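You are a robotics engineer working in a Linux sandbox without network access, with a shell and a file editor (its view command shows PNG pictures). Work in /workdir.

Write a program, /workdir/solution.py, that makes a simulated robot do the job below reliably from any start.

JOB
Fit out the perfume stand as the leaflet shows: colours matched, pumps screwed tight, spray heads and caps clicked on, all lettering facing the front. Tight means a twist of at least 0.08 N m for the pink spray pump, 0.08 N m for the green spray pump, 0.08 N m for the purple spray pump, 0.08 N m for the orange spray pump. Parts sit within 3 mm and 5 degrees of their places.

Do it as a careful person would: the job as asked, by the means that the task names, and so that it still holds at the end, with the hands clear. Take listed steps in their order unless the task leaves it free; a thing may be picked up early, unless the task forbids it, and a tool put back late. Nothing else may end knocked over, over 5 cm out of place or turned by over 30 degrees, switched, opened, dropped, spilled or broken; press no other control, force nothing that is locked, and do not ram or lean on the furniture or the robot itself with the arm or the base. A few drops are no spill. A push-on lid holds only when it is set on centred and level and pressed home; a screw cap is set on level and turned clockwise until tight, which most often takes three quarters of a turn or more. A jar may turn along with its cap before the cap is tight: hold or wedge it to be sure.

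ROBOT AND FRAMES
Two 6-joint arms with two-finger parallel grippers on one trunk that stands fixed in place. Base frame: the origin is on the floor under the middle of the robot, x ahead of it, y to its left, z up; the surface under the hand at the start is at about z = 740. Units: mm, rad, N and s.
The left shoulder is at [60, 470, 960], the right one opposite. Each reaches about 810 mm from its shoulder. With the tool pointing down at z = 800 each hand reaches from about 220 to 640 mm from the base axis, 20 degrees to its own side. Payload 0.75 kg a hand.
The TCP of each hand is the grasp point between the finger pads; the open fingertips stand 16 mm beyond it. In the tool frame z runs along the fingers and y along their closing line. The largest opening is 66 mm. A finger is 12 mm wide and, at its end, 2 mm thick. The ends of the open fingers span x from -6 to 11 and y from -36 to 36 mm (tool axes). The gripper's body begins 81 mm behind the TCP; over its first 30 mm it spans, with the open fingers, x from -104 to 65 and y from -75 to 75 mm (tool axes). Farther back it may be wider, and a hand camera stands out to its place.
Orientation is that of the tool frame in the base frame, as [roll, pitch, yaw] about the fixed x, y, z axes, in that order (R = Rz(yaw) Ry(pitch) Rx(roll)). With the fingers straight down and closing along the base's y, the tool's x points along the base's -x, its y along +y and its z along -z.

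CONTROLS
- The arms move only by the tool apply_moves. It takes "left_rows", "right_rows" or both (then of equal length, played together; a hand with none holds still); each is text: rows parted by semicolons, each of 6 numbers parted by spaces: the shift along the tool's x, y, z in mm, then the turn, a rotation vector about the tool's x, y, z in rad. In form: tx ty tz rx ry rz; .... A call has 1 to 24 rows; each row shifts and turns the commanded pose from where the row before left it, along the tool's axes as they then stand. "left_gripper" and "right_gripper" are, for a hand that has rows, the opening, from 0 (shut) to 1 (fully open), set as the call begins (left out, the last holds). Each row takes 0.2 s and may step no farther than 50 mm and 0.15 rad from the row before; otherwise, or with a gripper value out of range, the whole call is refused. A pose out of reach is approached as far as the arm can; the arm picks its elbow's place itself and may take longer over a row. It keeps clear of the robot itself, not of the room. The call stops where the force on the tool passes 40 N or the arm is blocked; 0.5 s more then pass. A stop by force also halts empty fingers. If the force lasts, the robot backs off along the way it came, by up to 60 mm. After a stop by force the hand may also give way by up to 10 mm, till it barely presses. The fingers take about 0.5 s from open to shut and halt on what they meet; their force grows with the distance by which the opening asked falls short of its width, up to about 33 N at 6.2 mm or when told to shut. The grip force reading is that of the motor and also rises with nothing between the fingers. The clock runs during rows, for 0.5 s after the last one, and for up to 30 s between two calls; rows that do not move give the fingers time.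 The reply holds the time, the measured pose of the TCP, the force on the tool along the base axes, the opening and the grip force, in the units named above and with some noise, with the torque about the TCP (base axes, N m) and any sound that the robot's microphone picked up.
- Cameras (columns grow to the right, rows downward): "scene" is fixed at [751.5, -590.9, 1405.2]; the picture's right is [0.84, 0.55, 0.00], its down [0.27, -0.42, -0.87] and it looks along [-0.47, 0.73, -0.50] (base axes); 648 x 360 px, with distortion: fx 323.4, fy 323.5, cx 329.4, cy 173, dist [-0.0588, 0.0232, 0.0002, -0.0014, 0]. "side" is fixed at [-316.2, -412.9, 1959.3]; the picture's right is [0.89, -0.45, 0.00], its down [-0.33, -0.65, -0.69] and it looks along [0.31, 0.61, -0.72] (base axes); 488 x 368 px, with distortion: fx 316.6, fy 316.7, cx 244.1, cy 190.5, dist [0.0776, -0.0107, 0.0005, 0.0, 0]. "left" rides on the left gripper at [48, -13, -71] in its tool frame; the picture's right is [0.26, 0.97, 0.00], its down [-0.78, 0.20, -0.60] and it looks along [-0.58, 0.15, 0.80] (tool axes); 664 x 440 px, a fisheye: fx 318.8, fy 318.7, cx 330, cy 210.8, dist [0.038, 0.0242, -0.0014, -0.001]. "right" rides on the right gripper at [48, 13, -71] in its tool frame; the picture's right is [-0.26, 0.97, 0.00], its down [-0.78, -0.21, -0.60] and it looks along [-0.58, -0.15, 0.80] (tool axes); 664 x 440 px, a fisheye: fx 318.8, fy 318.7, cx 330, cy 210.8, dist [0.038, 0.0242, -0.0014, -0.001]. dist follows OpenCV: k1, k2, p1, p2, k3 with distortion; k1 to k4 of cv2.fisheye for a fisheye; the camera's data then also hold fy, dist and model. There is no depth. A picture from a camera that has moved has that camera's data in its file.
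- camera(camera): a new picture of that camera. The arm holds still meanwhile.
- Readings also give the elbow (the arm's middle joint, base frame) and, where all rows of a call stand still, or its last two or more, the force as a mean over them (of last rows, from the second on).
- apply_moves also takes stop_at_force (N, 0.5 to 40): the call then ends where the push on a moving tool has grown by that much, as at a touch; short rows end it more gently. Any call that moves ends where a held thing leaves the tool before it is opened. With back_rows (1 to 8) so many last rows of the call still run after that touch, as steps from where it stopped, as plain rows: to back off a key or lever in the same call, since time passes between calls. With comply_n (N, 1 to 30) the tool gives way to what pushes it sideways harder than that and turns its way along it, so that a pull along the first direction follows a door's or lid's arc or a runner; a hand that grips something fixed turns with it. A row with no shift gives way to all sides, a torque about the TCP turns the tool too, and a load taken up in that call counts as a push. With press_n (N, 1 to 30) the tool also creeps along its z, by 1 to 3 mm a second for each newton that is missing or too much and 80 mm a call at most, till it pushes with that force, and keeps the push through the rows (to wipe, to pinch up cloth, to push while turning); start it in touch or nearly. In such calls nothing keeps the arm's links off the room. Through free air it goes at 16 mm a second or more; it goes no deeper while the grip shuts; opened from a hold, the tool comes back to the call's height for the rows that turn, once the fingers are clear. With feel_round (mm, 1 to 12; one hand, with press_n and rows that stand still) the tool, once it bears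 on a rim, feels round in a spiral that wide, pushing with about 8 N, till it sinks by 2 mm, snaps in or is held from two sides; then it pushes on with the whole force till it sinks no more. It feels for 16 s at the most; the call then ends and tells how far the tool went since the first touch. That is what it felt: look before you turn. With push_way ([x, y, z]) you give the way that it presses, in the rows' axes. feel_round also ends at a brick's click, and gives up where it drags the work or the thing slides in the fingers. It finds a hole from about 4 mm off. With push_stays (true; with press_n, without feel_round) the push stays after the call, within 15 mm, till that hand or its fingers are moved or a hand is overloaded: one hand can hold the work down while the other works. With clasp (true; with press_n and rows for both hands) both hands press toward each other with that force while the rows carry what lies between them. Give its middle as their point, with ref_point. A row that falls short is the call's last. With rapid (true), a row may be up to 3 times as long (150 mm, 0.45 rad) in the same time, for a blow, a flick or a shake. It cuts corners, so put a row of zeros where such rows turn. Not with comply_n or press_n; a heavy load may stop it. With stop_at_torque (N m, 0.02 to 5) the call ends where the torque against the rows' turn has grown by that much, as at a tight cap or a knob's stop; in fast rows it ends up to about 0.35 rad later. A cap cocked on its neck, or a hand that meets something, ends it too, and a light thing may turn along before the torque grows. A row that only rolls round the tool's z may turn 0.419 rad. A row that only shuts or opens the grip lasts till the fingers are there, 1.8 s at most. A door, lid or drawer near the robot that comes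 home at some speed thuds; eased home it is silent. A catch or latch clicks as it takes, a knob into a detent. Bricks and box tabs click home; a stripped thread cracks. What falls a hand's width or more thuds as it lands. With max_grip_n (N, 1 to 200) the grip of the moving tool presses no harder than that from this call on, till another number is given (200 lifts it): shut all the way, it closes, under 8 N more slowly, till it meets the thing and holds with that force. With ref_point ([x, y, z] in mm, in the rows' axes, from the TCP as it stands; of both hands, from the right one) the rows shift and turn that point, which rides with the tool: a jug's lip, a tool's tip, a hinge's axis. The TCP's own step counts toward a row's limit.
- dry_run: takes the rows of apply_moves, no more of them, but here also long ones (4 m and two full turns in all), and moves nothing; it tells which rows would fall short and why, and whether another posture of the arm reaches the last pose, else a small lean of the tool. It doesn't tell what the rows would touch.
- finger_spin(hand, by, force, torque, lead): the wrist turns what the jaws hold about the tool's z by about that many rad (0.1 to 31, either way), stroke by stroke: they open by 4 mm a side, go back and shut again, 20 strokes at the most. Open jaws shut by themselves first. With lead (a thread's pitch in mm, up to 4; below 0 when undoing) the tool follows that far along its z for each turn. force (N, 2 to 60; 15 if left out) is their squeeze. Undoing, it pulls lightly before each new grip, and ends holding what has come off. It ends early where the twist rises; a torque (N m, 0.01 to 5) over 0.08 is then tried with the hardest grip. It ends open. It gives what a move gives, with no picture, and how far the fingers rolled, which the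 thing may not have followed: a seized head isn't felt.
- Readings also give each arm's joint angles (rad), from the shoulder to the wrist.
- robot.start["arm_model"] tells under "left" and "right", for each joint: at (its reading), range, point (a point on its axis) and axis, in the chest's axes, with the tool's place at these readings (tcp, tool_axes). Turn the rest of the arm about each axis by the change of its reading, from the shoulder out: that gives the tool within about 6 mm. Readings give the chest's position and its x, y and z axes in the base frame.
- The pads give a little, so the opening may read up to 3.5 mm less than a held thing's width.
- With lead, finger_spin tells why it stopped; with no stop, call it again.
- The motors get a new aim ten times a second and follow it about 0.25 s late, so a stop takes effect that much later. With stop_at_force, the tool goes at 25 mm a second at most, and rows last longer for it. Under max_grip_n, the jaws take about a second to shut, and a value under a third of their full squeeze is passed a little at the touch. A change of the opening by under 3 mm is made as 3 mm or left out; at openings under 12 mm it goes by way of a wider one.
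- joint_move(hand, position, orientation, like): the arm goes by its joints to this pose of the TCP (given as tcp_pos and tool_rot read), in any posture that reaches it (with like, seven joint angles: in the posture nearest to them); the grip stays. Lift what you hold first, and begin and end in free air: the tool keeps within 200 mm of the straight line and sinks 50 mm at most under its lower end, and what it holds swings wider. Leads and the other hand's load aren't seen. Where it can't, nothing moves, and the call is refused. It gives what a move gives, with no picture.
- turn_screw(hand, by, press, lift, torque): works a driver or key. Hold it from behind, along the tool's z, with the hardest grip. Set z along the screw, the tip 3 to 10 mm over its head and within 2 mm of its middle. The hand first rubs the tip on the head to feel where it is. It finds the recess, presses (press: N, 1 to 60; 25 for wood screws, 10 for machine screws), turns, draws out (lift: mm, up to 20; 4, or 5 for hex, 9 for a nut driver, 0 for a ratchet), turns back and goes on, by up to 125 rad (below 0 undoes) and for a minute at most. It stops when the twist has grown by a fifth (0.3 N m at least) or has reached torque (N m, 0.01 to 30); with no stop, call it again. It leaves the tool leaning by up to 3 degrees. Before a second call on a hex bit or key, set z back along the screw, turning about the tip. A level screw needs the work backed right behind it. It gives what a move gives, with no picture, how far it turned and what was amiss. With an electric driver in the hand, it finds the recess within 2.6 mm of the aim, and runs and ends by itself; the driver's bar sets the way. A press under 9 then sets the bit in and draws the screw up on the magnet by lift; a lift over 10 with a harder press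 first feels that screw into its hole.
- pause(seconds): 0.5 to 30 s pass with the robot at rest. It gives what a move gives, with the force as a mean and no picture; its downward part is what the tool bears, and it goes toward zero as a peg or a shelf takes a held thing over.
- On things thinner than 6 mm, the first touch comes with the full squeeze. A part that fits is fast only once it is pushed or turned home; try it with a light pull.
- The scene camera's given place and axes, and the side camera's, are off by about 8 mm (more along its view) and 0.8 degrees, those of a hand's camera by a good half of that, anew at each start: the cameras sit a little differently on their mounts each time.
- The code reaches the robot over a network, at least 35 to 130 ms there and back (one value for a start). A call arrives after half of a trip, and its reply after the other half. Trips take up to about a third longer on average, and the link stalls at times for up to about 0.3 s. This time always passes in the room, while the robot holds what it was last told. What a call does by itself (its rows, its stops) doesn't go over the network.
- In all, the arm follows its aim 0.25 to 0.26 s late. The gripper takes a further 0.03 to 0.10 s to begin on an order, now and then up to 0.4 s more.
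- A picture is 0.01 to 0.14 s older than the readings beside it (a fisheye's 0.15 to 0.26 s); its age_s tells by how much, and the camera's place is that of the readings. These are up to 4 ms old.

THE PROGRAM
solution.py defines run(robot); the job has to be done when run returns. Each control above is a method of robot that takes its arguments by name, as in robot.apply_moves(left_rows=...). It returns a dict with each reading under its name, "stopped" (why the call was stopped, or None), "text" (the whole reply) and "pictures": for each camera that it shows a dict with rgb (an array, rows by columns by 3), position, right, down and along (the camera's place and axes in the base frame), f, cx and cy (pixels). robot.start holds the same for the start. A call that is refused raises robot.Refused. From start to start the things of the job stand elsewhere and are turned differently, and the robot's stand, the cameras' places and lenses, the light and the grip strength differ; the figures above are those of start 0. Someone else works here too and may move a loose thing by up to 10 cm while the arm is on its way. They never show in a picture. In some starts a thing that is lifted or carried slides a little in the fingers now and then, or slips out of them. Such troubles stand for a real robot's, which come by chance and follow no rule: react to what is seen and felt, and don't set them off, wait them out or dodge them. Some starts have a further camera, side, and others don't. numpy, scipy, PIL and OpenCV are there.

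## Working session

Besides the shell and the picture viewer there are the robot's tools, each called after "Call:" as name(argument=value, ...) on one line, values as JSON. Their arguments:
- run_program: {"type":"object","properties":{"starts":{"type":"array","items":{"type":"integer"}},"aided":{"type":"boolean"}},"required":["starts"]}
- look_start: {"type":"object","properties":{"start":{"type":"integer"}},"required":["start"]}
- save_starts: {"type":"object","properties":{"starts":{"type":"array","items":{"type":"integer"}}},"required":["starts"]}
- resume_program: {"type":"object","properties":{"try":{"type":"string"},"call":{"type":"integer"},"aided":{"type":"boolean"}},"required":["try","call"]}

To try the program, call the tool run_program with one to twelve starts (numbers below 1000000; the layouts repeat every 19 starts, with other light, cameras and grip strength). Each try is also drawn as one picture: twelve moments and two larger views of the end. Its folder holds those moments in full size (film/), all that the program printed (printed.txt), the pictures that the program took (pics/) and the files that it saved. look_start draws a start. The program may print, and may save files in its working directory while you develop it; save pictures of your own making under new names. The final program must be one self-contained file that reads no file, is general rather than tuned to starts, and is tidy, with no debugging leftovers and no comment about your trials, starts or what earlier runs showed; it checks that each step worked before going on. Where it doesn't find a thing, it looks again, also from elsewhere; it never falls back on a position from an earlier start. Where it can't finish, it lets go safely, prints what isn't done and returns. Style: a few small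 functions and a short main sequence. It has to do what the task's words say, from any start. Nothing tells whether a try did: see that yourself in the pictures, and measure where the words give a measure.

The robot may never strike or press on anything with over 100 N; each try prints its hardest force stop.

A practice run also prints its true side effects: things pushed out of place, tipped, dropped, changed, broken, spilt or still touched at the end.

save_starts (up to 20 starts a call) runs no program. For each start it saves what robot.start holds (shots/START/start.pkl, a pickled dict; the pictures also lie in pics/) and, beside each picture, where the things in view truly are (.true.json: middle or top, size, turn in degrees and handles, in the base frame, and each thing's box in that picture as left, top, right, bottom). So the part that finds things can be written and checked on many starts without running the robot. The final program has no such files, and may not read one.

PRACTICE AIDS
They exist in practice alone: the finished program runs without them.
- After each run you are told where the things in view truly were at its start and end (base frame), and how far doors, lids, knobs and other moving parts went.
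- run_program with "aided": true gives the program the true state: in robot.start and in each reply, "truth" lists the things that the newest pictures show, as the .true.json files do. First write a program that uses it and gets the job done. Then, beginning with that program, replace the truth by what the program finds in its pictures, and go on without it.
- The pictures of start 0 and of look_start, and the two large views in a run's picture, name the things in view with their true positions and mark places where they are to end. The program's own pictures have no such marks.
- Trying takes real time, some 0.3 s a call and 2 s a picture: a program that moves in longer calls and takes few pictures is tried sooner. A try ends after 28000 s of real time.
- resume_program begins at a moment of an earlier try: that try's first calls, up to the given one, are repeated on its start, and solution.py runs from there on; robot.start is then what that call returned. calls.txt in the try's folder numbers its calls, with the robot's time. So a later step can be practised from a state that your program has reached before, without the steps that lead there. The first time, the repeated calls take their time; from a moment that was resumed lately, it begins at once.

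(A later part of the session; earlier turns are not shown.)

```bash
        return self.fixtures + ([] if self.stand is None else [carry(self.stand, block(120, 42.5, -30, 0))])

    def room(self, *without):
        return Room(self.floor, self.furniture() + self.solids(self.held, *without))

    def load(self):
        return None if self.held is None else carry(self.hold, self.held.corners[::5])

    def shift_stand(self, pose):
        """Takes a new pose of the stand, and moves what is in it along."""
        for part in self.parts.values():
            if part.fitted:
                part.pose = pose @ inv(self.stand) @ part.pose
        self.stand = pose

    def park(self, arm):
        if arm in self.out:
            arm.follow(route(arm, down(at=(290, 500 * arm.sign, 1020)), self.room(), arm.opening, self.load()))
            self.out.remove(arm)

    def move(self, arm, goal, opening=None, rest=0):
        """Takes a hand to a pose, with the other one out of its way."""
        for other in self.out - {arm}:
            self.park(other)
        self.out.add(arm)
        path = route(arm, goal, self.room(), max(arm.opening, opening or 0), self.load())
        last = path[-2] if len(path) > 1 else arm.joints
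        path = [*path[:-1], (last + 3 * path[-1]) / 4, path[-1]]
        arm.follow(path, rest, **({} if opening is None else {arm.side + '_gripper': opening / OPEN}))

    def clearance(self, tool, opening, least):
        """How far above a pose the hand is clear of everything."""
        return max(least, -float(self.room().headroom(tool, opening, self.load())))

    def rise(self, arm, least=20):
        """Lifts a hand straight up until it is clear, or as far as it reaches."""
        tool = arm.tool()
        goals = [shift(z=up) @ tool for up in np.linspace(self.clearance(tool, arm.opening, least), 0, 9)]
        arm.line(next((goal for goal in goals if arm.reaches(goal, -0.04)), tool), 10)

    def usable(self, arm, poses):
        """Those of some poses that a hand can safely take."""
        poses = np.array(poses)
        poses = poses[arm.reaches(poses, 0.04)]
        return poses[self.room().headroom(poses, OPEN if self.held is None else arm.opening, self.load()) > 0]

    def look(self, arm, poses):
        """A picture from the first of these poses that the hand can get to, or None."""
        for pose in self.usable(arm, poses)[:4]:
            try:
                self.move(arm, pose, OPEN if self.held is None else None, rest=2)
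            except NoWay:
                continue
            return self.picture(arm)

    def picture(self, arm):
        view = View(arm)
        view.load = [] if self.held is None else [carry(arm.tool() @ self.hold, corners) for corners, _ in self.held.pieces]
        return view

    def look_along(self, arm, tool):
        """Two pictures of the place that a tool pose aims at, from its left and its right."""
        views = [self.look(arm, [shift(z=up) @ tool @ shift(-ahead, side * aside, -back) for back in (55, 75, 100, 130, 170)
                                 for aside, ahead, up in ((28, 15, 0), (28, 15, 25), (28, 0, 20), (10, 30, 10), (10, -10, 0), (0, 0, 40))])
                 for side in (1, -1)]
        if not any(views):
            raise NoWay('the %s hand cannot look there' % arm.side)
        return [view for view in views if view]

    def circle(self, arm, centre, stations):
        """Pictures of a place from many sides. A station is a turn, a pitch, a roll and a distance."""
        bearing = np.arctan2(*(centre - arm.shoulder)[1::-1])
        views = [self.look(arm, [leaning(arm, centre, lean) @ gaze((0, 0, 0), distance + more, bearing + rad(turn), rad(pitch), rad(roll))
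                                 for more in (0, 30, 60, 120) for lean in range(0, 50, 5)]) for turn, pitch, roll, distance in stations]
        return [view for view in views if view]

    def overview(self, arm, height):
        """Pictures of this arm's half of the table."""
        views = [self.look(arm, [down(rad(heading) * arm.sign, rad(pitch), 0, (x, y * arm.sign, height))])
                 for x, y, pitch, heading in OVERVIEW]
        return [view for view in views if view]

    def nearest_arm(self, point):
        return min(self.arms, key=lambda arm: norm(arm.shoulder - point))


OVERVIEW = ((230, 400, 0, 0), (390, 390, 12, 10), (390, 220, 12, 0), (230, 230, 0, 0), (230, 60, 0, 0), (360, 50, 12, -15))
STATIONS = ((0, 0, 0, 290), (60, 0, 0, 230), (100, 0, 20, 250), (45, 30, 0, 270),
            (0, 35, 0, 300), (-45, 25, 0, 260), (-100, 0, -20, 250), (-60, 0, 0, 230))


def calibrate_on_stand(bench):
    """Finds the stand and calibrates both arms on it."""
    for height in (1000, 1060):
        bench.views = [view for arm in bench.arms for view in bench.overview(arm, height)]
        sightings = [found for found in map(spot_stand, bench.views) if found]
        if sightings:
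            break
    else:
        raise Trouble('the stand is not to be seen')
    bench.stand = max(sightings, key=lambda found: found[1][1].hits().sum())[0]
    stand_marks = [edges for _, marks in sightings for edges in marks]
    finger_marks = [finger_edges(view) for view in bench.views]
    bench.stand = calibrate(bench.arms, bench.stand, stand_marks, finger_marks)
    for arm in bench.arms[::-1]:
        for view in bench.circle(arm, bench.stand[:3, 3], STATIONS):
            bench.views.append(view)
            found = spot_stand(view, bench.stand) or spot_stand(view)
            stand_marks += found[1] if found else []
        bench.stand = calibrate(bench.arms, bench.stand, stand_marks, finger_marks)
    for view in bench.views:
        view.place()
    for arm in bench.arms:
        arm.white = white_of([view for view in bench.views if view.arm is arm], bench.stand)


def add_holders(bench):
    """The pumps' rack and the plate's holder, which lie under those parts."""
    pumps = [bench.parts['pump', colour].pose for colour in COLOURS]
    bench.holes = [pose[:3, 3] for pose in pumps if pose is not None and pose[2, 2] > 0.9]
    if len(bench.holes) > 1:
        a, b = max(itertools.combinations(bench.holes, 2), key=lambda pair: norm(pair[0] - pair[1]))
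        rack = frame(np.arctan2(*(b - a)[1::-1]) * Z, (a + b) / 2 * [1, 1, 0])
        bench.fixtures.append(carry(rack, block(157 - norm(b - a) / 2, 15, TABLE, RACK_TOP)))
    if bench.parts['plate', 'gold'].pose is not None:
        bench.fixtures.append(carry(bench.parts['plate', 'gold'].pose, block(66, 9, -9, 9)))


def survey(bench):
    """Finds everything on the table."""
    calibrate_on_stand(bench)
    bench.fixtures += find_leaflet(bench.views)
    bench.bare = bare_table(bench.views)
    identify(bench, bench.views, list(bench.parts.values()))
    search(bench)
    add_holders(bench)
    bench.floor = TABLE
E
cat > src/i_watch.py <<'E'


# ---------------------------------------------------------------- keeping track of the things

def identify(bench, views, parts, low=WORKSPACE[0], high=WORKSPACE[1]):
    """Looks for parts in pictures, and tells which way round they are."""
    known = {None: [solid for solid in bench.fixtures if solid[:, 2].max() > RACK_TOP + 1]}
    for part in bench.parts.values():
        known.setdefault(part.colour, []).extend([] if part in parts else part.solids())
    find_parts(views, parts, known, low, high)
    for part in parts:
        if part.pose is not None:
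            turn_right_way(views, part, bench.solids(part))
            part.last, part.inspected = part.middle(), False
        note('identify', part.name, None if part.pose is None else (part.pose[:3, 3], part.pose[:3, 2]), part.evidence)


def search(bench):
    """Looks for each lost part from several sides: where it was last, or by its like, and then all over the table."""
    for part in bench.parts.values():
        if part.pose is None and part.searches < 6:
            part.searches += 1
            like = [other.last for other in bench.parts.values() if other.kind == part.kind and other.last is not None]
            centre = np.r_[(np.mean(like or [bench.stand[:3, 3]], 0) if part.last is None else part.last)[:2], STAND_TOP]
            views = bench.circle(bench.nearest_arm(centre), centre, np.roll(STATIONS, part.searches, 0)[[0, 1, 3, 4, 6]])
            identify(bench, views, [part], centre - 160, centre + 160)
            if part.pose is None:
                views += [view for arm in bench.arms for view in bench.overview(arm, 1040 - 13 * part.searches)]
                identify(bench, views, [part])


def lose(part, why):
    part.pose, part.fitted = None, False
    raise Trouble('the %s %s' % (part.name, why))


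def look_at(bench, spot, facing, room):
    """A picture that shows a small patch as squarely as a hand can manage, or None."""
    options = []
    for bearing, out, up in itertools.product(rad(np.arange(0, 360, 30)), (70, 120, 170), (130, 190)):
        eye = spot + up * Z - out * np.array([np.cos(bearing), np.sin(bearing), 0])
        sharpness = unit(eye - spot) @ facing / norm(eye - spot)
        if sharpness > 0.0012 and room.gap(room.tight, np.eye(4), np.linspace(spot, eye, 30)[1:]) > 0:
            for arm, turn, lean in itertools.product(bench.arms, rad([0, -45, 45]), (0, 20, 40)):
                tool = leaning(arm, eye, lean) @ down(bearing + turn) @ shift(*-arm.mount()[:3, 3])
                sample_view = next(view for view in bench.views if view.arm is arm)
                pixels = sample_view.lens(carry(inv(tool @ arm.mount()), spot + 12 * RING[::4]))
                if arm.reaches(tool, 0.04) and (sample_view.labels_at(pixels) != LABEL['hidden']).all():
                    options.append((sharpness * (1 if arm in bench.out else 0.6) - 1e-5 * lean, arm, tool))
    options.sort(key=lambda option: -option[0])
    for arm in dict.fromkeys(arm for _, arm, _ in options):
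        view = bench.look(arm, [tool for _, other, tool in options if other is arm])
        if view:
            return view


def inspect(bench, part):
    """Looks at a part from more sides while it is not clear which way round it is."""
    tried = []
    while not part.inspected:
        rivals = [pose for pose, evidence in zip(part.alike(), part.evidence) if evidence > part.evidence[0] - 0.7]
        untried = [pose for pose in rivals if not any(np.allclose(pose, other, atol=0.1) for other in tried)]
        part.inspected = len(rivals) == 1 or not untried
        if not part.inspected:
            tried.append(untried[0])
            spot, facing = carry(untried[0], part.mark.points.mean(0)), untried[0][:3, :3] @ part.mark.facing
            view = look_at(bench, spot, facing, bench.room(part))
            turn_right_way([view] if view else [], part, bench.solids(part))
            note('inspect', part.name, bool(view), part.evidence)


def notice_moves(bench, views):
    """Marks as lost the loose parts in whose places the pictures show nothing."""
    for part in bench.parts.values():
        if part.pose is not None and not part.fitted and part is not bench.held:
            points = part.middle() + 0.6 * (carry(part.pose, part.body[::5]) - part.middle())
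            near = [view.past(in_front(view, part, bench.furniture())) for view in views
                    if norm(view.eye[:3, 3] - part.middle()) < 300]
            counts = votes(near, points).sum(1) / len(points)
            if counts[LABEL['wood']] + counts[LABEL['grey']] > 1.5 and counts[LABEL[part.colour]] < 0.02:
                note('gone', part.name, counts)
                part.pose = None


def locate(bench, part, views):
    """Measures a loose part in close pictures."""
    others = [view.past([solid for solid in in_front(view, part, bench.solids(part))]) for view in views]
    pose, _ = refine(others, part, part.pose)
    note('locate', part.name, pose[:3, 3] - part.pose[:3, 3], np.degrees(turn_of(pose @ inv(part.pose))), likeness(others, part, pose))
    if likeness(others, part, pose)[0] < 0.3:
        lose(part, 'is not where it was')
    part.pose = pose
    part.last = part.middle()
    notice_moves(bench, views)


def measure_hold(bench, view):
    """Measures how the held part sits between the fingers."""
    part, tool = bench.held, view.arm.tool(view.joints)
    across = tool[:3, 1]
    axes = frame(np.column_stack([unit(np.cross(across, Z)), across, np.cross(unit(np.cross(across, Z)), across)]),
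                 carry(tool, (PAD, 0, HOLDS[part.kind].depth)))
    fits = []
    for drop, tilt in [(0, 0)] + list(itertools.product((0, 4, 8), rad([0, -12, 12])))[1:]:
        guess = axes @ frame(tilt * Y, -drop * Z) @ inv(axes) @ tool @ bench.hold
        pose, edges, _ = fit(part_edges([view], part.colour, part.pieces), guess, [0.01, 0.04, 0.01, 0.7, 0.4, 2], (10, 6, 4, 2, 2), axes)
        fits.append((share_found(edges), pose))
        if fits[0][0] > 0.6:
            break
    share, pose = max(fits, key=lambda found: found[0])
    change = inv(axes) @ pose @ inv(tool @ bench.hold) @ axes
    note('hold', part.name, change[:3, 3], np.degrees(turn_of(change)), np.round([f[0] for f in fits], 2), view.opening)
    if share > 0.35:
        bench.hold = inv(tool) @ pose
        view.load = [carry(pose, corners) for corners, _ in part.pieces]


def fit_stand(bench, views, guess, reaches=(12, 8, 5, 3, 2, 2)):
    """Fits the stand's edges where the parts leave them in sight. Gives its pose and the edges."""
    solids = [carry(guess @ inv(bench.stand), solid) if part.fitted else solid
              for part in bench.parts.values() if part is not bench.held for solid in part.solids()]
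    clear = [view.past(solids + view.load) for view in views]
    return fit(stand_edges(clear), guess, [0.002, 0.002, 0.04, 4, 4, 1.5], reaches)[:2]


def measure_stand(bench, views):
    pose, edges = fit_stand(bench, views, bench.stand)
    note('stand', pose[:3, 3] - bench.stand[:3, 3], np.degrees(turn_of(pose @ inv(bench.stand))), share_found(edges), sum(e.free.sum() for e in edges))
    if sum(marks.free.sum() for marks in edges) > 40 and share_found(edges) < 0.35:
        raise StandMoved('the stand is not where it was')
    bench.shift_stand(frame(yaw_of(pose) * Z, pose[:3, 3]))


def find_stand_again(bench):
    """Looks for the stand round its last place."""
    centre, arm = bench.stand[:3, 3], next(iter(bench.out))
    views = bench.circle(arm if bench.held else bench.nearest_arm(centre), centre, STATIONS[::2])
    guesses = [bench.stand] + [guess for view in views
                               for guess in stand_guesses(view, centre, 120, yaw_of(bench.stand) + rad(np.arange(-45, 46, 5)))[:3]]
    fits = [fit_stand(bench, views, guess, (10, 8, 6, 4, 3, 2)) for guess in guesses]
    pose, edges = max(fits, key=lambda found: sum(marks.hits().sum() for marks in found[1]))
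    note('stand again', pose[:3, 3] - centre, share_found(edges))
    if share_found(edges) > 0.4:
        bench.shift_stand(frame(yaw_of(pose) * Z, pose[:3, 3]))


def stack_of(bench, colour):
    """The parts of a colour that are in the stand, from the bottom up."""
    return [part for part in bench.parts.values() if part.colour == colour and part.fitted]


def measure_stack(bench, views, colour):
    """Fits a bottle in the stand, with what is on it, to pictures. Gives the share of the top part's outline found."""
    stack = stack_of(bench, colour)
    bottle, pieces = stack[0], [(block(15.9, 15.9, 20, 58.2, 1.3), True)] + (stack[0].pieces[1:] if len(stack) == 1 else [])
    for part in stack[1:]:
        height = carry(inv(bottle.pose), part.pose[:3, 3])[2]
        pieces = [piece for piece in pieces if piece[0][:, 2].min() < height - 3] + [(c + height * Z, paint) for c, paint in part.top]
    clear = [view.past(view.load + in_front(view, bottle, bench.solids(bench.held, *stack))) for view in views]
    pose, edges, _ = fit(part_edges(clear, colour, pieces), bottle.pose, [0.002, 0.002, 0.02, 1.5, 1.5, 1], (8, 6, 4, 3, 2, 2))
    top = [marks for marks in edges if len(stack) == 1 or marks.points[:, 2].min() > height - 0.1]
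    note('stack', stack[-1].name, pose[:3, 3] - bottle.pose[:3, 3], share_found(edges), share_found(top), sum(e.free.sum() for e in top))
    change = pose @ inv(bottle.pose)
    for part in stack:
        part.pose = change @ part.pose
    return share_found(top)
E
cat > src/j_work.py <<'E'


# ---------------------------------------------------------------- carrying parts to their places

# A place: poses that are all the same to a part; how far above them it meets an opening and how far above them that
# guides it; and the forces that push it home.
Place = collections.namedtuple('Place', 'poses entry guided forces')
SEATS = {'bottle': (-20, 20, 20, [3]), 'pump': (63, 55, 18, [2]), 'head': (77.7, 6.5, 6.5, [9, 14, 19]),
         'cap': (59.9, 32, 13, [9, 14, 19]), 'plate': (-9, 9, 9, [3])}
ROUND, THREAD, PITCH = ('pump', 'head', 'cap'), 3 * np.pi, 3.2


def spun(part, pose):
    """The poses that differ from this one only by a turn that does not matter."""
    if part.kind not in ROUND:
        return [pose]
    if abs(pose[2, 2]) > 0.97:
        return [pose @ frame(rad(spin) * Z) for spin in range(0, 360, 15)]
    return [pose @ frame(np.arctan2(-pose[2, 0], pose[2, 1]) * Z)]


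def seat_of(bench, part):
    """Where a part belongs: in the stand, or on the bottle of its colour."""
    height, *way = SEATS[part.kind]
    if part.kind in ROUND:
        base = bench.parts['bottle', part.colour].pose
    else:
        base = bench.stand @ shift(*(SLOT if part.kind == 'plate' else POCKETS[COLOURS.index(part.colour)]))
    return Place(spun(part, base @ shift(z=height)), *way)


def rests_for(bench, part, room):
    """Places to set a part down in between: on the bare table, or in the rack."""
    if part.kind == 'plate':
        return [Place([pose], *SEATS['plate'][1:]) for pose in bench.holder]
    yaws, middle = rad(np.arange(0, 360, 30)), part.body.mean(0) * Z
    standing = [frame(yaw * Z) for yaw in {'bottle': yaws, 'pump': []}.get(part.kind, [0])]
    lying = [frame(yaw * Z) @ frame(rad(100.5 if part.kind == 'pump' else 90) * X) for yaw in yaws
             if part.kind == 'pump' or part.pose[2, 2] < -0.5]
    poses = [shift(*spot - carry(turn, middle) * [1, 1, 0] - carry(turn, part.corners)[:, 2].min() * Z) @ turn
             for spot in bench.bare for turn in standing + lying]
    rests = [Place(spun(part, pose), 0, 0, [2]) for pose in poses
             if room.gap(room.wide, shift(z=TRAY_TOP + 8), carry(pose, part.corners[::3]) * [1, 1, 0]) > 0]
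    holes = [hole for hole in bench.holes if part.kind == 'pump' and room.gap(room.tight, shift(*hole), 5 * RING) > -5]
    return rests + [Place(spun(part, shift(*hole)), 48, 11, [2]) for hole in holes]


def place_costs(arms, part, place, grasps, room):
    """For each arm and grasp, the cost at each of a place's poses."""
    hold, poses = HOLDS[part.kind], np.array(place.poses)
    level = carry(poses[0], part.body)[:, 2].min() + 0.3
    tools = (poses[None] @ grasps[:, None]).reshape(-1, 4, 4)
    return hand_costs(arms, tools, room, hold.width + 2 * hold.spare, level, max(place.entry + 25, 50)).reshape(-1, len(poses))


def plan(bench, part, mishaps):
    """The arm, the grasp and the place for the next move of a part. After mishaps, chance helps to choose others."""
    (grasps, extras), room = grasps_of(part.kind), bench.room(part)
    extras = np.tile(extras, 2) + np.random.default_rng(mishaps).uniform(0, 0.6 * min(mishaps, 3), 2 * len(grasps))
    start = Place(spun(part, part.pose), 48 * (part.kind == 'pump' and part.pose[2, 2] > 0.9), 0, [])
    index, goal = first_leg(lambda place: place_costs(bench.arms, part, place, grasps, room).min(1) + extras / 2,
                            start, seat_of(bench, part), rests_for(bench, part, room))
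    part.pose, pose = (place.poses[place_costs(bench.arms, part, place, grasps, room)[index].argmin()] for place in (start, goal))
    return bench.arms[index // len(grasps)], grasps[index % len(grasps)], goal._replace(poses=[pose])


def reach_round(bench, arm, tool, kind):
    """Lowers the open fingers round a part."""
    opening = HOLDS[kind].width + 2 * HOLDS[kind].spare
    bench.move(arm, shift(z=bench.clearance(tool, max(opening, arm.opening), 20)) @ tool, opening, rest=1)
    arm.descend(tool, HOLDS[kind].depth * Z, 0.8)


def squeeze(arm, part, force):
    arm.grip(0, 6, max_grip_n=force)
    note('grip', arm.opening, arm.reply[arm.side + '_gripper_force'])
    if not -2.5 < arm.opening - HOLDS[part.kind].width < 1.5:
        raise Trouble('the fingers did not close well on the ' + part.name)


def pick(bench, arm, part, grasp):
    """Takes a part and lifts it clear."""
    views = bench.look_along(arm, part.pose @ grasp)
    locate(bench, part, views)
    if turn_right_way(views, part, bench.solids(part)) or any(p.pose is None and not p.searches for p in bench.parts.values()):
        raise Trouble('things are not as they seemed')
    reach_round(bench, arm, part.pose @ grasp, part.kind)
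    squeeze(arm, part, HOLDS[part.kind].force)
    off = inv(arm.tool()) @ part.pose @ grasp
    bench.held, bench.hold = part, frame(turn_of(off) * Y, off[:3, 3] * [1, 0, 1]) @ inv(grasp)
    bench.rise(arm)


def let_go(bench, arm):
    part, hold = bench.held, HOLDS[bench.held.kind]
    arm.relax()
    bench.held, part.pose = None, arm.tool() @ bench.hold if not part.fitted else part.pose
    part.last, part.inspected = part.middle(), False
    arm.grip(hold.width + 2 * hold.spare)
    bench.rise(arm, 45)


def lower(bench, arm, place):
    """Lowers the held part into a place and pushes it home. Tells whether it got there."""
    part, pose = bench.held, place.poses[0]
    for _ in range(2):
        tool = shift(z=place.entry + 1.2) @ pose @ inv(bench.hold)
        bench.move(arm, shift(z=max(bench.clearance(tool, arm.opening, 0) - 10, 18)) @ tool, rest=1)
        before = bench.hold
        measure_hold(bench, bench.picture(arm))
        if norm(carry(before, part.corners) - carry(bench.hold, part.corners), axis=1).max() < 3:
            break
    tool, tip = pose @ inv(bench.hold), carry(bench.hold, part.corners[:, 2].min() * Z)
    arm.descend(shift(z=place.entry + 1.2) @ tool, tip, 0.45 if place.entry else 2)
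    for height in np.r_[np.arange(place.entry - 6, 4, -12), 2] if place.entry > 8 else []:
        if height > 2 or len(place.forces) == 1:
            above = tool if height > place.guided - 12 and place.guided < place.entry else arm.tool()
            point = bench.hold[:3, 3]
            if arm.glide(point, np.r_[carry(above, point)[:2], pose[2, 3] + height])[2] > 3:
                return False
    snaps = arm.snaps
    for force in place.forces:
        left = arm.push(tool[2, 3], force)
        if arm.snaps > snaps:
            return True
    return left < 3 and len(place.forces) == 1


def nearest_spin(bench, arm, place):
    """A place with only that one of its poses which is most like the held part's."""
    held = arm.tool() @ bench.hold
    pose = place.poses[0]
    if len(place.poses) > 1:
        pose = pose @ frame(yaw_of(inv(pose) @ held) * Z)
    return place._replace(poses=[pose])


def seat(bench, arm, place):
    """Puts the held part into its seat, measuring the two afresh before each attempt."""
    part = bench.held
    for attempt in range(4):
        before = seat_of(bench, part).poses[0]
        views = bench.look_along(arm, shift(z=0.3 * place.entry) @ place.poses[0] @ inv(bench.hold))
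        for view in views:
            measure_hold(bench, view)
        try:
            measure_stand(bench, views)
        except StandMoved:
            find_stand_again(bench)
            place = place._replace(poses=[seat_of(bench, part).poses[0] @ inv(before) @ place.poses[0]])
            continue
        if part.kind in ROUND and measure_stack(bench, views, part.colour) < 0.2:
            lose(stack_of(bench, part.colour)[-1], 'is not in its seat')
        place = place._replace(poses=[seat_of(bench, part).poses[0] @ inv(before) @ place.poses[0]])
        nudge = 0.8 * (attempt > 1) * (-1) ** attempt * place.poses[0][:3, 1]
        if lower(bench, arm, place._replace(poses=[shift(*nudge) @ place.poses[0]])):
            part.pose, part.fitted = place.poses[0], True
            return let_go(bench, arm)
        arm.relax()
        bench.rise(arm)
    raise Trouble('the %s does not go into its seat' % part.name)


def set_down(bench, arm, place):
    """Sets the held part down at a rest."""
    if not lower(bench, arm, place) and place.entry:
        raise Trouble('the %s does not go into its rest' % bench.held.name)
    let_go(bench, arm)


def transfer(bench, part, mishaps):
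    """Carries a part to its seat, or to a rest from which it gets there more easily."""
    inspect(bench, part)
    arm, grasp, place = plan(bench, part, mishaps)
    final = norm(place.poses[0][:3, 3] - seat_of(bench, part).poses[0][:3, 3]) < 1
    note('TRANSFER', part.name, arm.side, 'lean', np.degrees(np.arccos(-np.array([(p @ grasp)[2, 2] for p in (part.pose, place.poses[0])]).clip(-1, 1))), final, place.poses[0][:3, 3])
    pick(bench, arm, part, grasp)
    (seat if final else set_down)(bench, arm, place)


def upright_grasp(bench, pump):
    """The arm and the tool pose that are most in line with a pump, with the wrist wound back."""
    spot = carry(pump.pose, HOLDS['pump'].height * Z)
    for lean in range(15):
        for arm in sorted(bench.arms, key=lambda arm: norm(arm.shoulder - spot) - 100 * (arm in bench.out)):
            joints = arm.solve(leaning(arm, spot, lean) @ down() @ shift(z=-HOLDS['pump'].depth))
            tool = arm.tool(np.r_[joints[:5], -2.7])
            if not np.isnan(joints).any() and arm.reaches(tool, 0.1) and arm.reaches(shift(z=45) @ tool):
                note('SCREW', pump.name, arm.side, lean)
                return arm, tool
    raise Trouble('no hand can turn the ' + pump.name)


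def screw(bench, pump):
    """Turns a pump clockwise, stroke by stroke, until the fingers slip on it at their hardest grip."""
    arm, tool = upright_grasp(bench, pump)
    before = pump.pose
    views = bench.look_along(arm, tool @ frame(2.7 * Z))
    measure_stand(bench, views)
    if measure_stack(bench, views, pump.colour) < 0.2:
        lose(pump, 'is not on its bottle')
    tool, free = shift(*(pump.pose - before)[:3, 3]) @ tool, None
    reach_round(bench, arm, tool, 'pump')
    for stroke in range(7):
        angle = np.clip(THREAD + 0.55 - pump.turned, 0.8, 5.3)
        sink = np.clip(THREAD - pump.turned, 0, angle) * PITCH / 2 / np.pi
        squeeze(arm, pump, 200)
        twist = arm.roll(angle, 0.23, sink)
        pump.turned, pump.pose = pump.turned + angle, shift(z=-sink) @ pump.pose
        note('stroke', np.degrees(pump.turned), twist, arm.opening, arm.tool()[:3, 3] - tool[:3, 3], arm.reply['text'].partition('heard')[2])
        free = twist if free is None and pump.turned < THREAD else free
        pump.tight = pump.turned > THREAD and twist > (free or 0.08) + 0.07
        arm.grip(31)
        if pump.tight or stroke == 6:
            break
        arm.roll(-angle, 0.41)
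        tool = shift(z=-sink) @ tool
        if norm(arm.tool()[:3, 3] - tool[:3, 3]) > 1.5:
            bench.rise(arm)
            arm.descend(tool, HOLDS['pump'].depth * Z, 0.8)
    bench.rise(arm, 45)
    if measure_stack(bench, [bench.picture(arm)], pump.colour) < 0.2:
        pump.tight = False


def check_seat(bench, part):
    """Looks at a part that has just been put in. A bottle with its label the wrong way counts as loose again."""
    if part.kind == 'plate':
        return
    view = bench.picture(next(iter(bench.out)))
    if measure_stack(bench, [view], part.colour) < 0.2:
        lose(part, 'is not in its seat')
    if part.kind == 'bottle':
        turn_right_way([view], part, bench.solids(part))
        inspect(bench, part)
        part.fitted = part.pose[:3, 1] @ bench.stand[:3, 1] > 0.9


def recover(bench):
    """Frees the hand after a mishap: what it still holds is set down, and it rises clear."""
    for arm in list(bench.out):
        part = bench.held
        if part and arm.opening < HOLDS[part.kind].width / 2:
            part.pose, part.last, bench.held = None, arm.tool()[:3, 3], None
        if bench.held is None:
            arm.grip(min(arm.opening + 10, OPEN))
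        arm.relax()
        bench.rise(arm, 30)
        if bench.held:
            room, grasp = bench.room(), inv(bench.hold)[None]
            options = [(cost + norm(pose[:3, 3] - arm.tool()[:3, 3]) / 200, place._replace(poses=[pose]))
                       for place in rests_for(bench, part, room)
                       for pose, cost in zip(place.poses, place_costs([arm], part, place, grasp, room)[0]) if cost < np.inf]
            if not options:
                raise Trouble('there is no place to set the %s down' % part.name)
            set_down(bench, arm, min(options, key=lambda option: option[0])[1])


def install(bench, part):
    """Works on a part until it is in place, and tells whether it is."""
    mishaps = 0
    for _ in range(14):
        try:
            if bench.held or mishaps and bench.upset:
                recover(bench)
            bench.upset = False
            search(bench)
            if part.pose is None or mishaps > 6:
                break
            if not part.fitted:
                transfer(bench, part, mishaps)
                if part.fitted:
                    check_seat(bench, part)
            if part.fitted and not part.tight:
                screw(bench, part)
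            if part.fitted and part.tight:
                return True
        except Trouble as trouble:
            print('%s: %s' % (part.name, trouble))
            note('TROUBLE', part.name, trouble)
            mishaps, bench.upset = mishaps + 1, True
    return False
E
```

```text
(no output)
```

```bash
cd /workdir && ls -la . src exp && wc -l src/*.py && cat env.sh
```

```text
.:
total 2604
drwxr-xr-x  9 agent agent    4096 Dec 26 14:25 .
drwxr-xr-x 22 root  root     4096 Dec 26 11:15 ..
-rw-r--r--  1 agent agent     278 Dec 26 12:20 X_3_left.pkl
-rw-r--r--  1 agent agent     278 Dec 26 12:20 X_3_right.pkl
-rw-r--r--  1 agent agent     278 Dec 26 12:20 X_4_left.pkl
-rw-r--r--  1 agent agent     278 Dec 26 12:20 X_4_right.pkl
-rw-r--r--  1 agent agent    1438 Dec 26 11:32 base0.py
-rw-r--r--  1 agent agent    3142 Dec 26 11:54 base1.py
-rw-r--r--  1 agent agent    2347 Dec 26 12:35 dev.py
-rw-r--r--  1 agent agent     765 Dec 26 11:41 dims.py
-rw-r--r--  1 agent agent      48 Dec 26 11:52 env.sh
-rw-r--r--  1 agent agent    2255 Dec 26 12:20 err.py
drwxr-xr-x  2 agent agent    4096 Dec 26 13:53 exp
-rw-r--r--  1 agent agent    1342 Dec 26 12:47 fake.py
-rw-r--r--  1 agent agent    2592 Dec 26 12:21 fingerfit.py
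-rw-r--r--  1 agent agent    1561 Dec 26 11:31 geo.py
-rw-r--r--  1 agent agent     910 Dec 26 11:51 kin.py
-rw-r--r--  1 agent agent     618 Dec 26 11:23 lay.py
-rw-r--r--  1 agent agent     481 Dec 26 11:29 mont.py
drwxr-xr-x  2 agent agent    4096 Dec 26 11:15 pics
drwxr-xr-x 42 agent agent    4096 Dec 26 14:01 runs
-rw-r--r--  1 agent agent 2384861 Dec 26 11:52 sfit.pkl
-rw-r--r--  1 agent agent    4893 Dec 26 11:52 sfit.py
drwxr-xr-x 21 agent agent    4096 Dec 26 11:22 shots
-rw-r--r--  1 agent agent   42958 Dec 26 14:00 solution.py
drwxr-xr-x  2 agent agent    4096 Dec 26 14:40 src
drwxr-xr-x  3 agent agent    4096 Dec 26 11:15 start0
-rw-r--r--  1 agent agent     548 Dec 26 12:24 t1.py
-rw-r--r--  1 agent agent     483 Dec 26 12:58 t10.py
-rw-r--r--  1 agent agent    1313 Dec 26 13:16 t11.py
-rw-r--r--  1 agent agent     752 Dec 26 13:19 t12.py
-rw-r--r--  1 agent agent    1555 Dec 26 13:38 t13.py
-rw-r--r--  1 agent agent     726 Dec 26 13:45 t14.py
-rw-r--r--  1 agent agent     808 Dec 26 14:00 t15.py
-rw-r--r--  1 agent agent     623 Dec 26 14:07 t16.py
-rw-r--r--  1 agent agent     766 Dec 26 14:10 t17.py
-rw-r--r--  1 agent agent     372 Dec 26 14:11 t18.py
-rw-r--r--  1 agent agent     235 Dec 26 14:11 t19.py
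-rw-r--r--  1 agent agent     762 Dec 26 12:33 t2.py
-rw-r--r--  1 agent agent     621 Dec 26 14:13 t20.py
-rw-r--r--  1 agent agent    1349 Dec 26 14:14 t21.py
-rw-r--r--  1 agent agent     914 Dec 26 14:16 t22.py
-rw-r--r--  1 agent agent     479 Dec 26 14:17 t23.py
-rw-r--r--  1 agent agent     725 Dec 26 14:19 t24.py
-rw-r--r--  1 agent agent    1630 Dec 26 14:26 t25.py
-rw-r--r--  1 agent agent    1306 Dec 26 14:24 t26.py
-rw-r--r--  1 agent agent    2670 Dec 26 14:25 t27.py
-rw-r--r--  1 agent agent     413 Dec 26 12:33 t3.py
-rw-r--r--  1 agent agent    2009 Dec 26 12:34 t4.py
-rw-r--r--  1 agent agent     990 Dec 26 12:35 t5.py
-rw-r--r--  1 agent agent     662 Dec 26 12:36 t6.py
-rw-r--r--  1 agent agent    2822 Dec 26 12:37 t7.py
-rw-r--r--  1 agent agent    1381 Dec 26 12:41 t8.py
-rw-r--r--  1 agent agent     956 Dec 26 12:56 t9.py
-rw-r--r--  1 agent agent    1184 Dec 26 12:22 top.py
-rw-r--r--  1 agent agent     197 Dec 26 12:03 truth.py
drwxr-xr-x  2 agent agent    4096 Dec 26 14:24 v

exp:
total 64
drwxr-xr-x 2 agent agent 4096 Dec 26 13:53 .
drwxr-xr-x 9 agent agent 4096 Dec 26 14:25 ..
-rw-r--r-- 1 agent agent 1975 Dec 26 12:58 aid.py
-rw-r--r-- 1 agent agent  841 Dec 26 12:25 common.py
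-rw-r--r-- 1 agent agent 2334 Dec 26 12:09 e1.py
-rw-r--r-- 1 agent agent 1343 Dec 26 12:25 e2.py
-rw-r--r-- 1 agent agent  378 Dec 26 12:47 e3.py
-rw-r--r-- 1 agent agent 6782 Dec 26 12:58 e4.py
-rw-r--r-- 1 agent agent 9028 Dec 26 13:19 e5.py
-rw-r--r-- 1 agent agent 1609 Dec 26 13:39 e6.py
-rw-r--r-- 1 agent agent  877 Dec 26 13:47 e7.py
-rw-r--r-- 1 agent agent  789 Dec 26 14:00 e8.py
-rw-r--r-- 1 agent agent 2130 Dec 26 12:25 survey0.py

src:
total 108
drwxr-xr-x 2 agent agent  4096 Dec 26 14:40 .
drwxr-xr-x 9 agent agent  4096 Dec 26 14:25 ..
-rw-r--r-- 1 agent agent  2902 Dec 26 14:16 a_geom.py
-rw-r--r-- 1 agent agent  9061 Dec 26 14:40 b_arm.py
-rw-r--r-- 1 agent agent  7737 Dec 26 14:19 c_view.py
-rw-r--r-- 1 agent agent  5752 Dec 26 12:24 d_stand.py
-rw-r--r-- 1 agent agent  7130 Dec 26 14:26 e_parts.py
-rw-r--r-- 1 agent agent 10671 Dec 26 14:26 f_find.py
-rw-r--r-- 1 agent agent  6722 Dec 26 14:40 g_plan.py
-rw-r--r-- 1 agent agent  8278 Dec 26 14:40 h_bench.py
-rw-r--r-- 1 agent agent  9461 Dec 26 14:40 i_watch.py
-rw-r--r-- 1 agent agent 13536 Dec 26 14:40 j_work.py
   82 src/a_geom.py
  191 src/b_arm.py
  160 src/c_view.py
  108 src/d_stand.py
  136 src/e_parts.py
  196 src/f_find.py
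  122 src/g_plan.py
  170 src/h_bench.py
  166 src/i_watch.py
  282 src/j_work.py
 1613 total
export OMP_NUM_THREADS=1 OPENBLAS_NUM_THREADS=1
```

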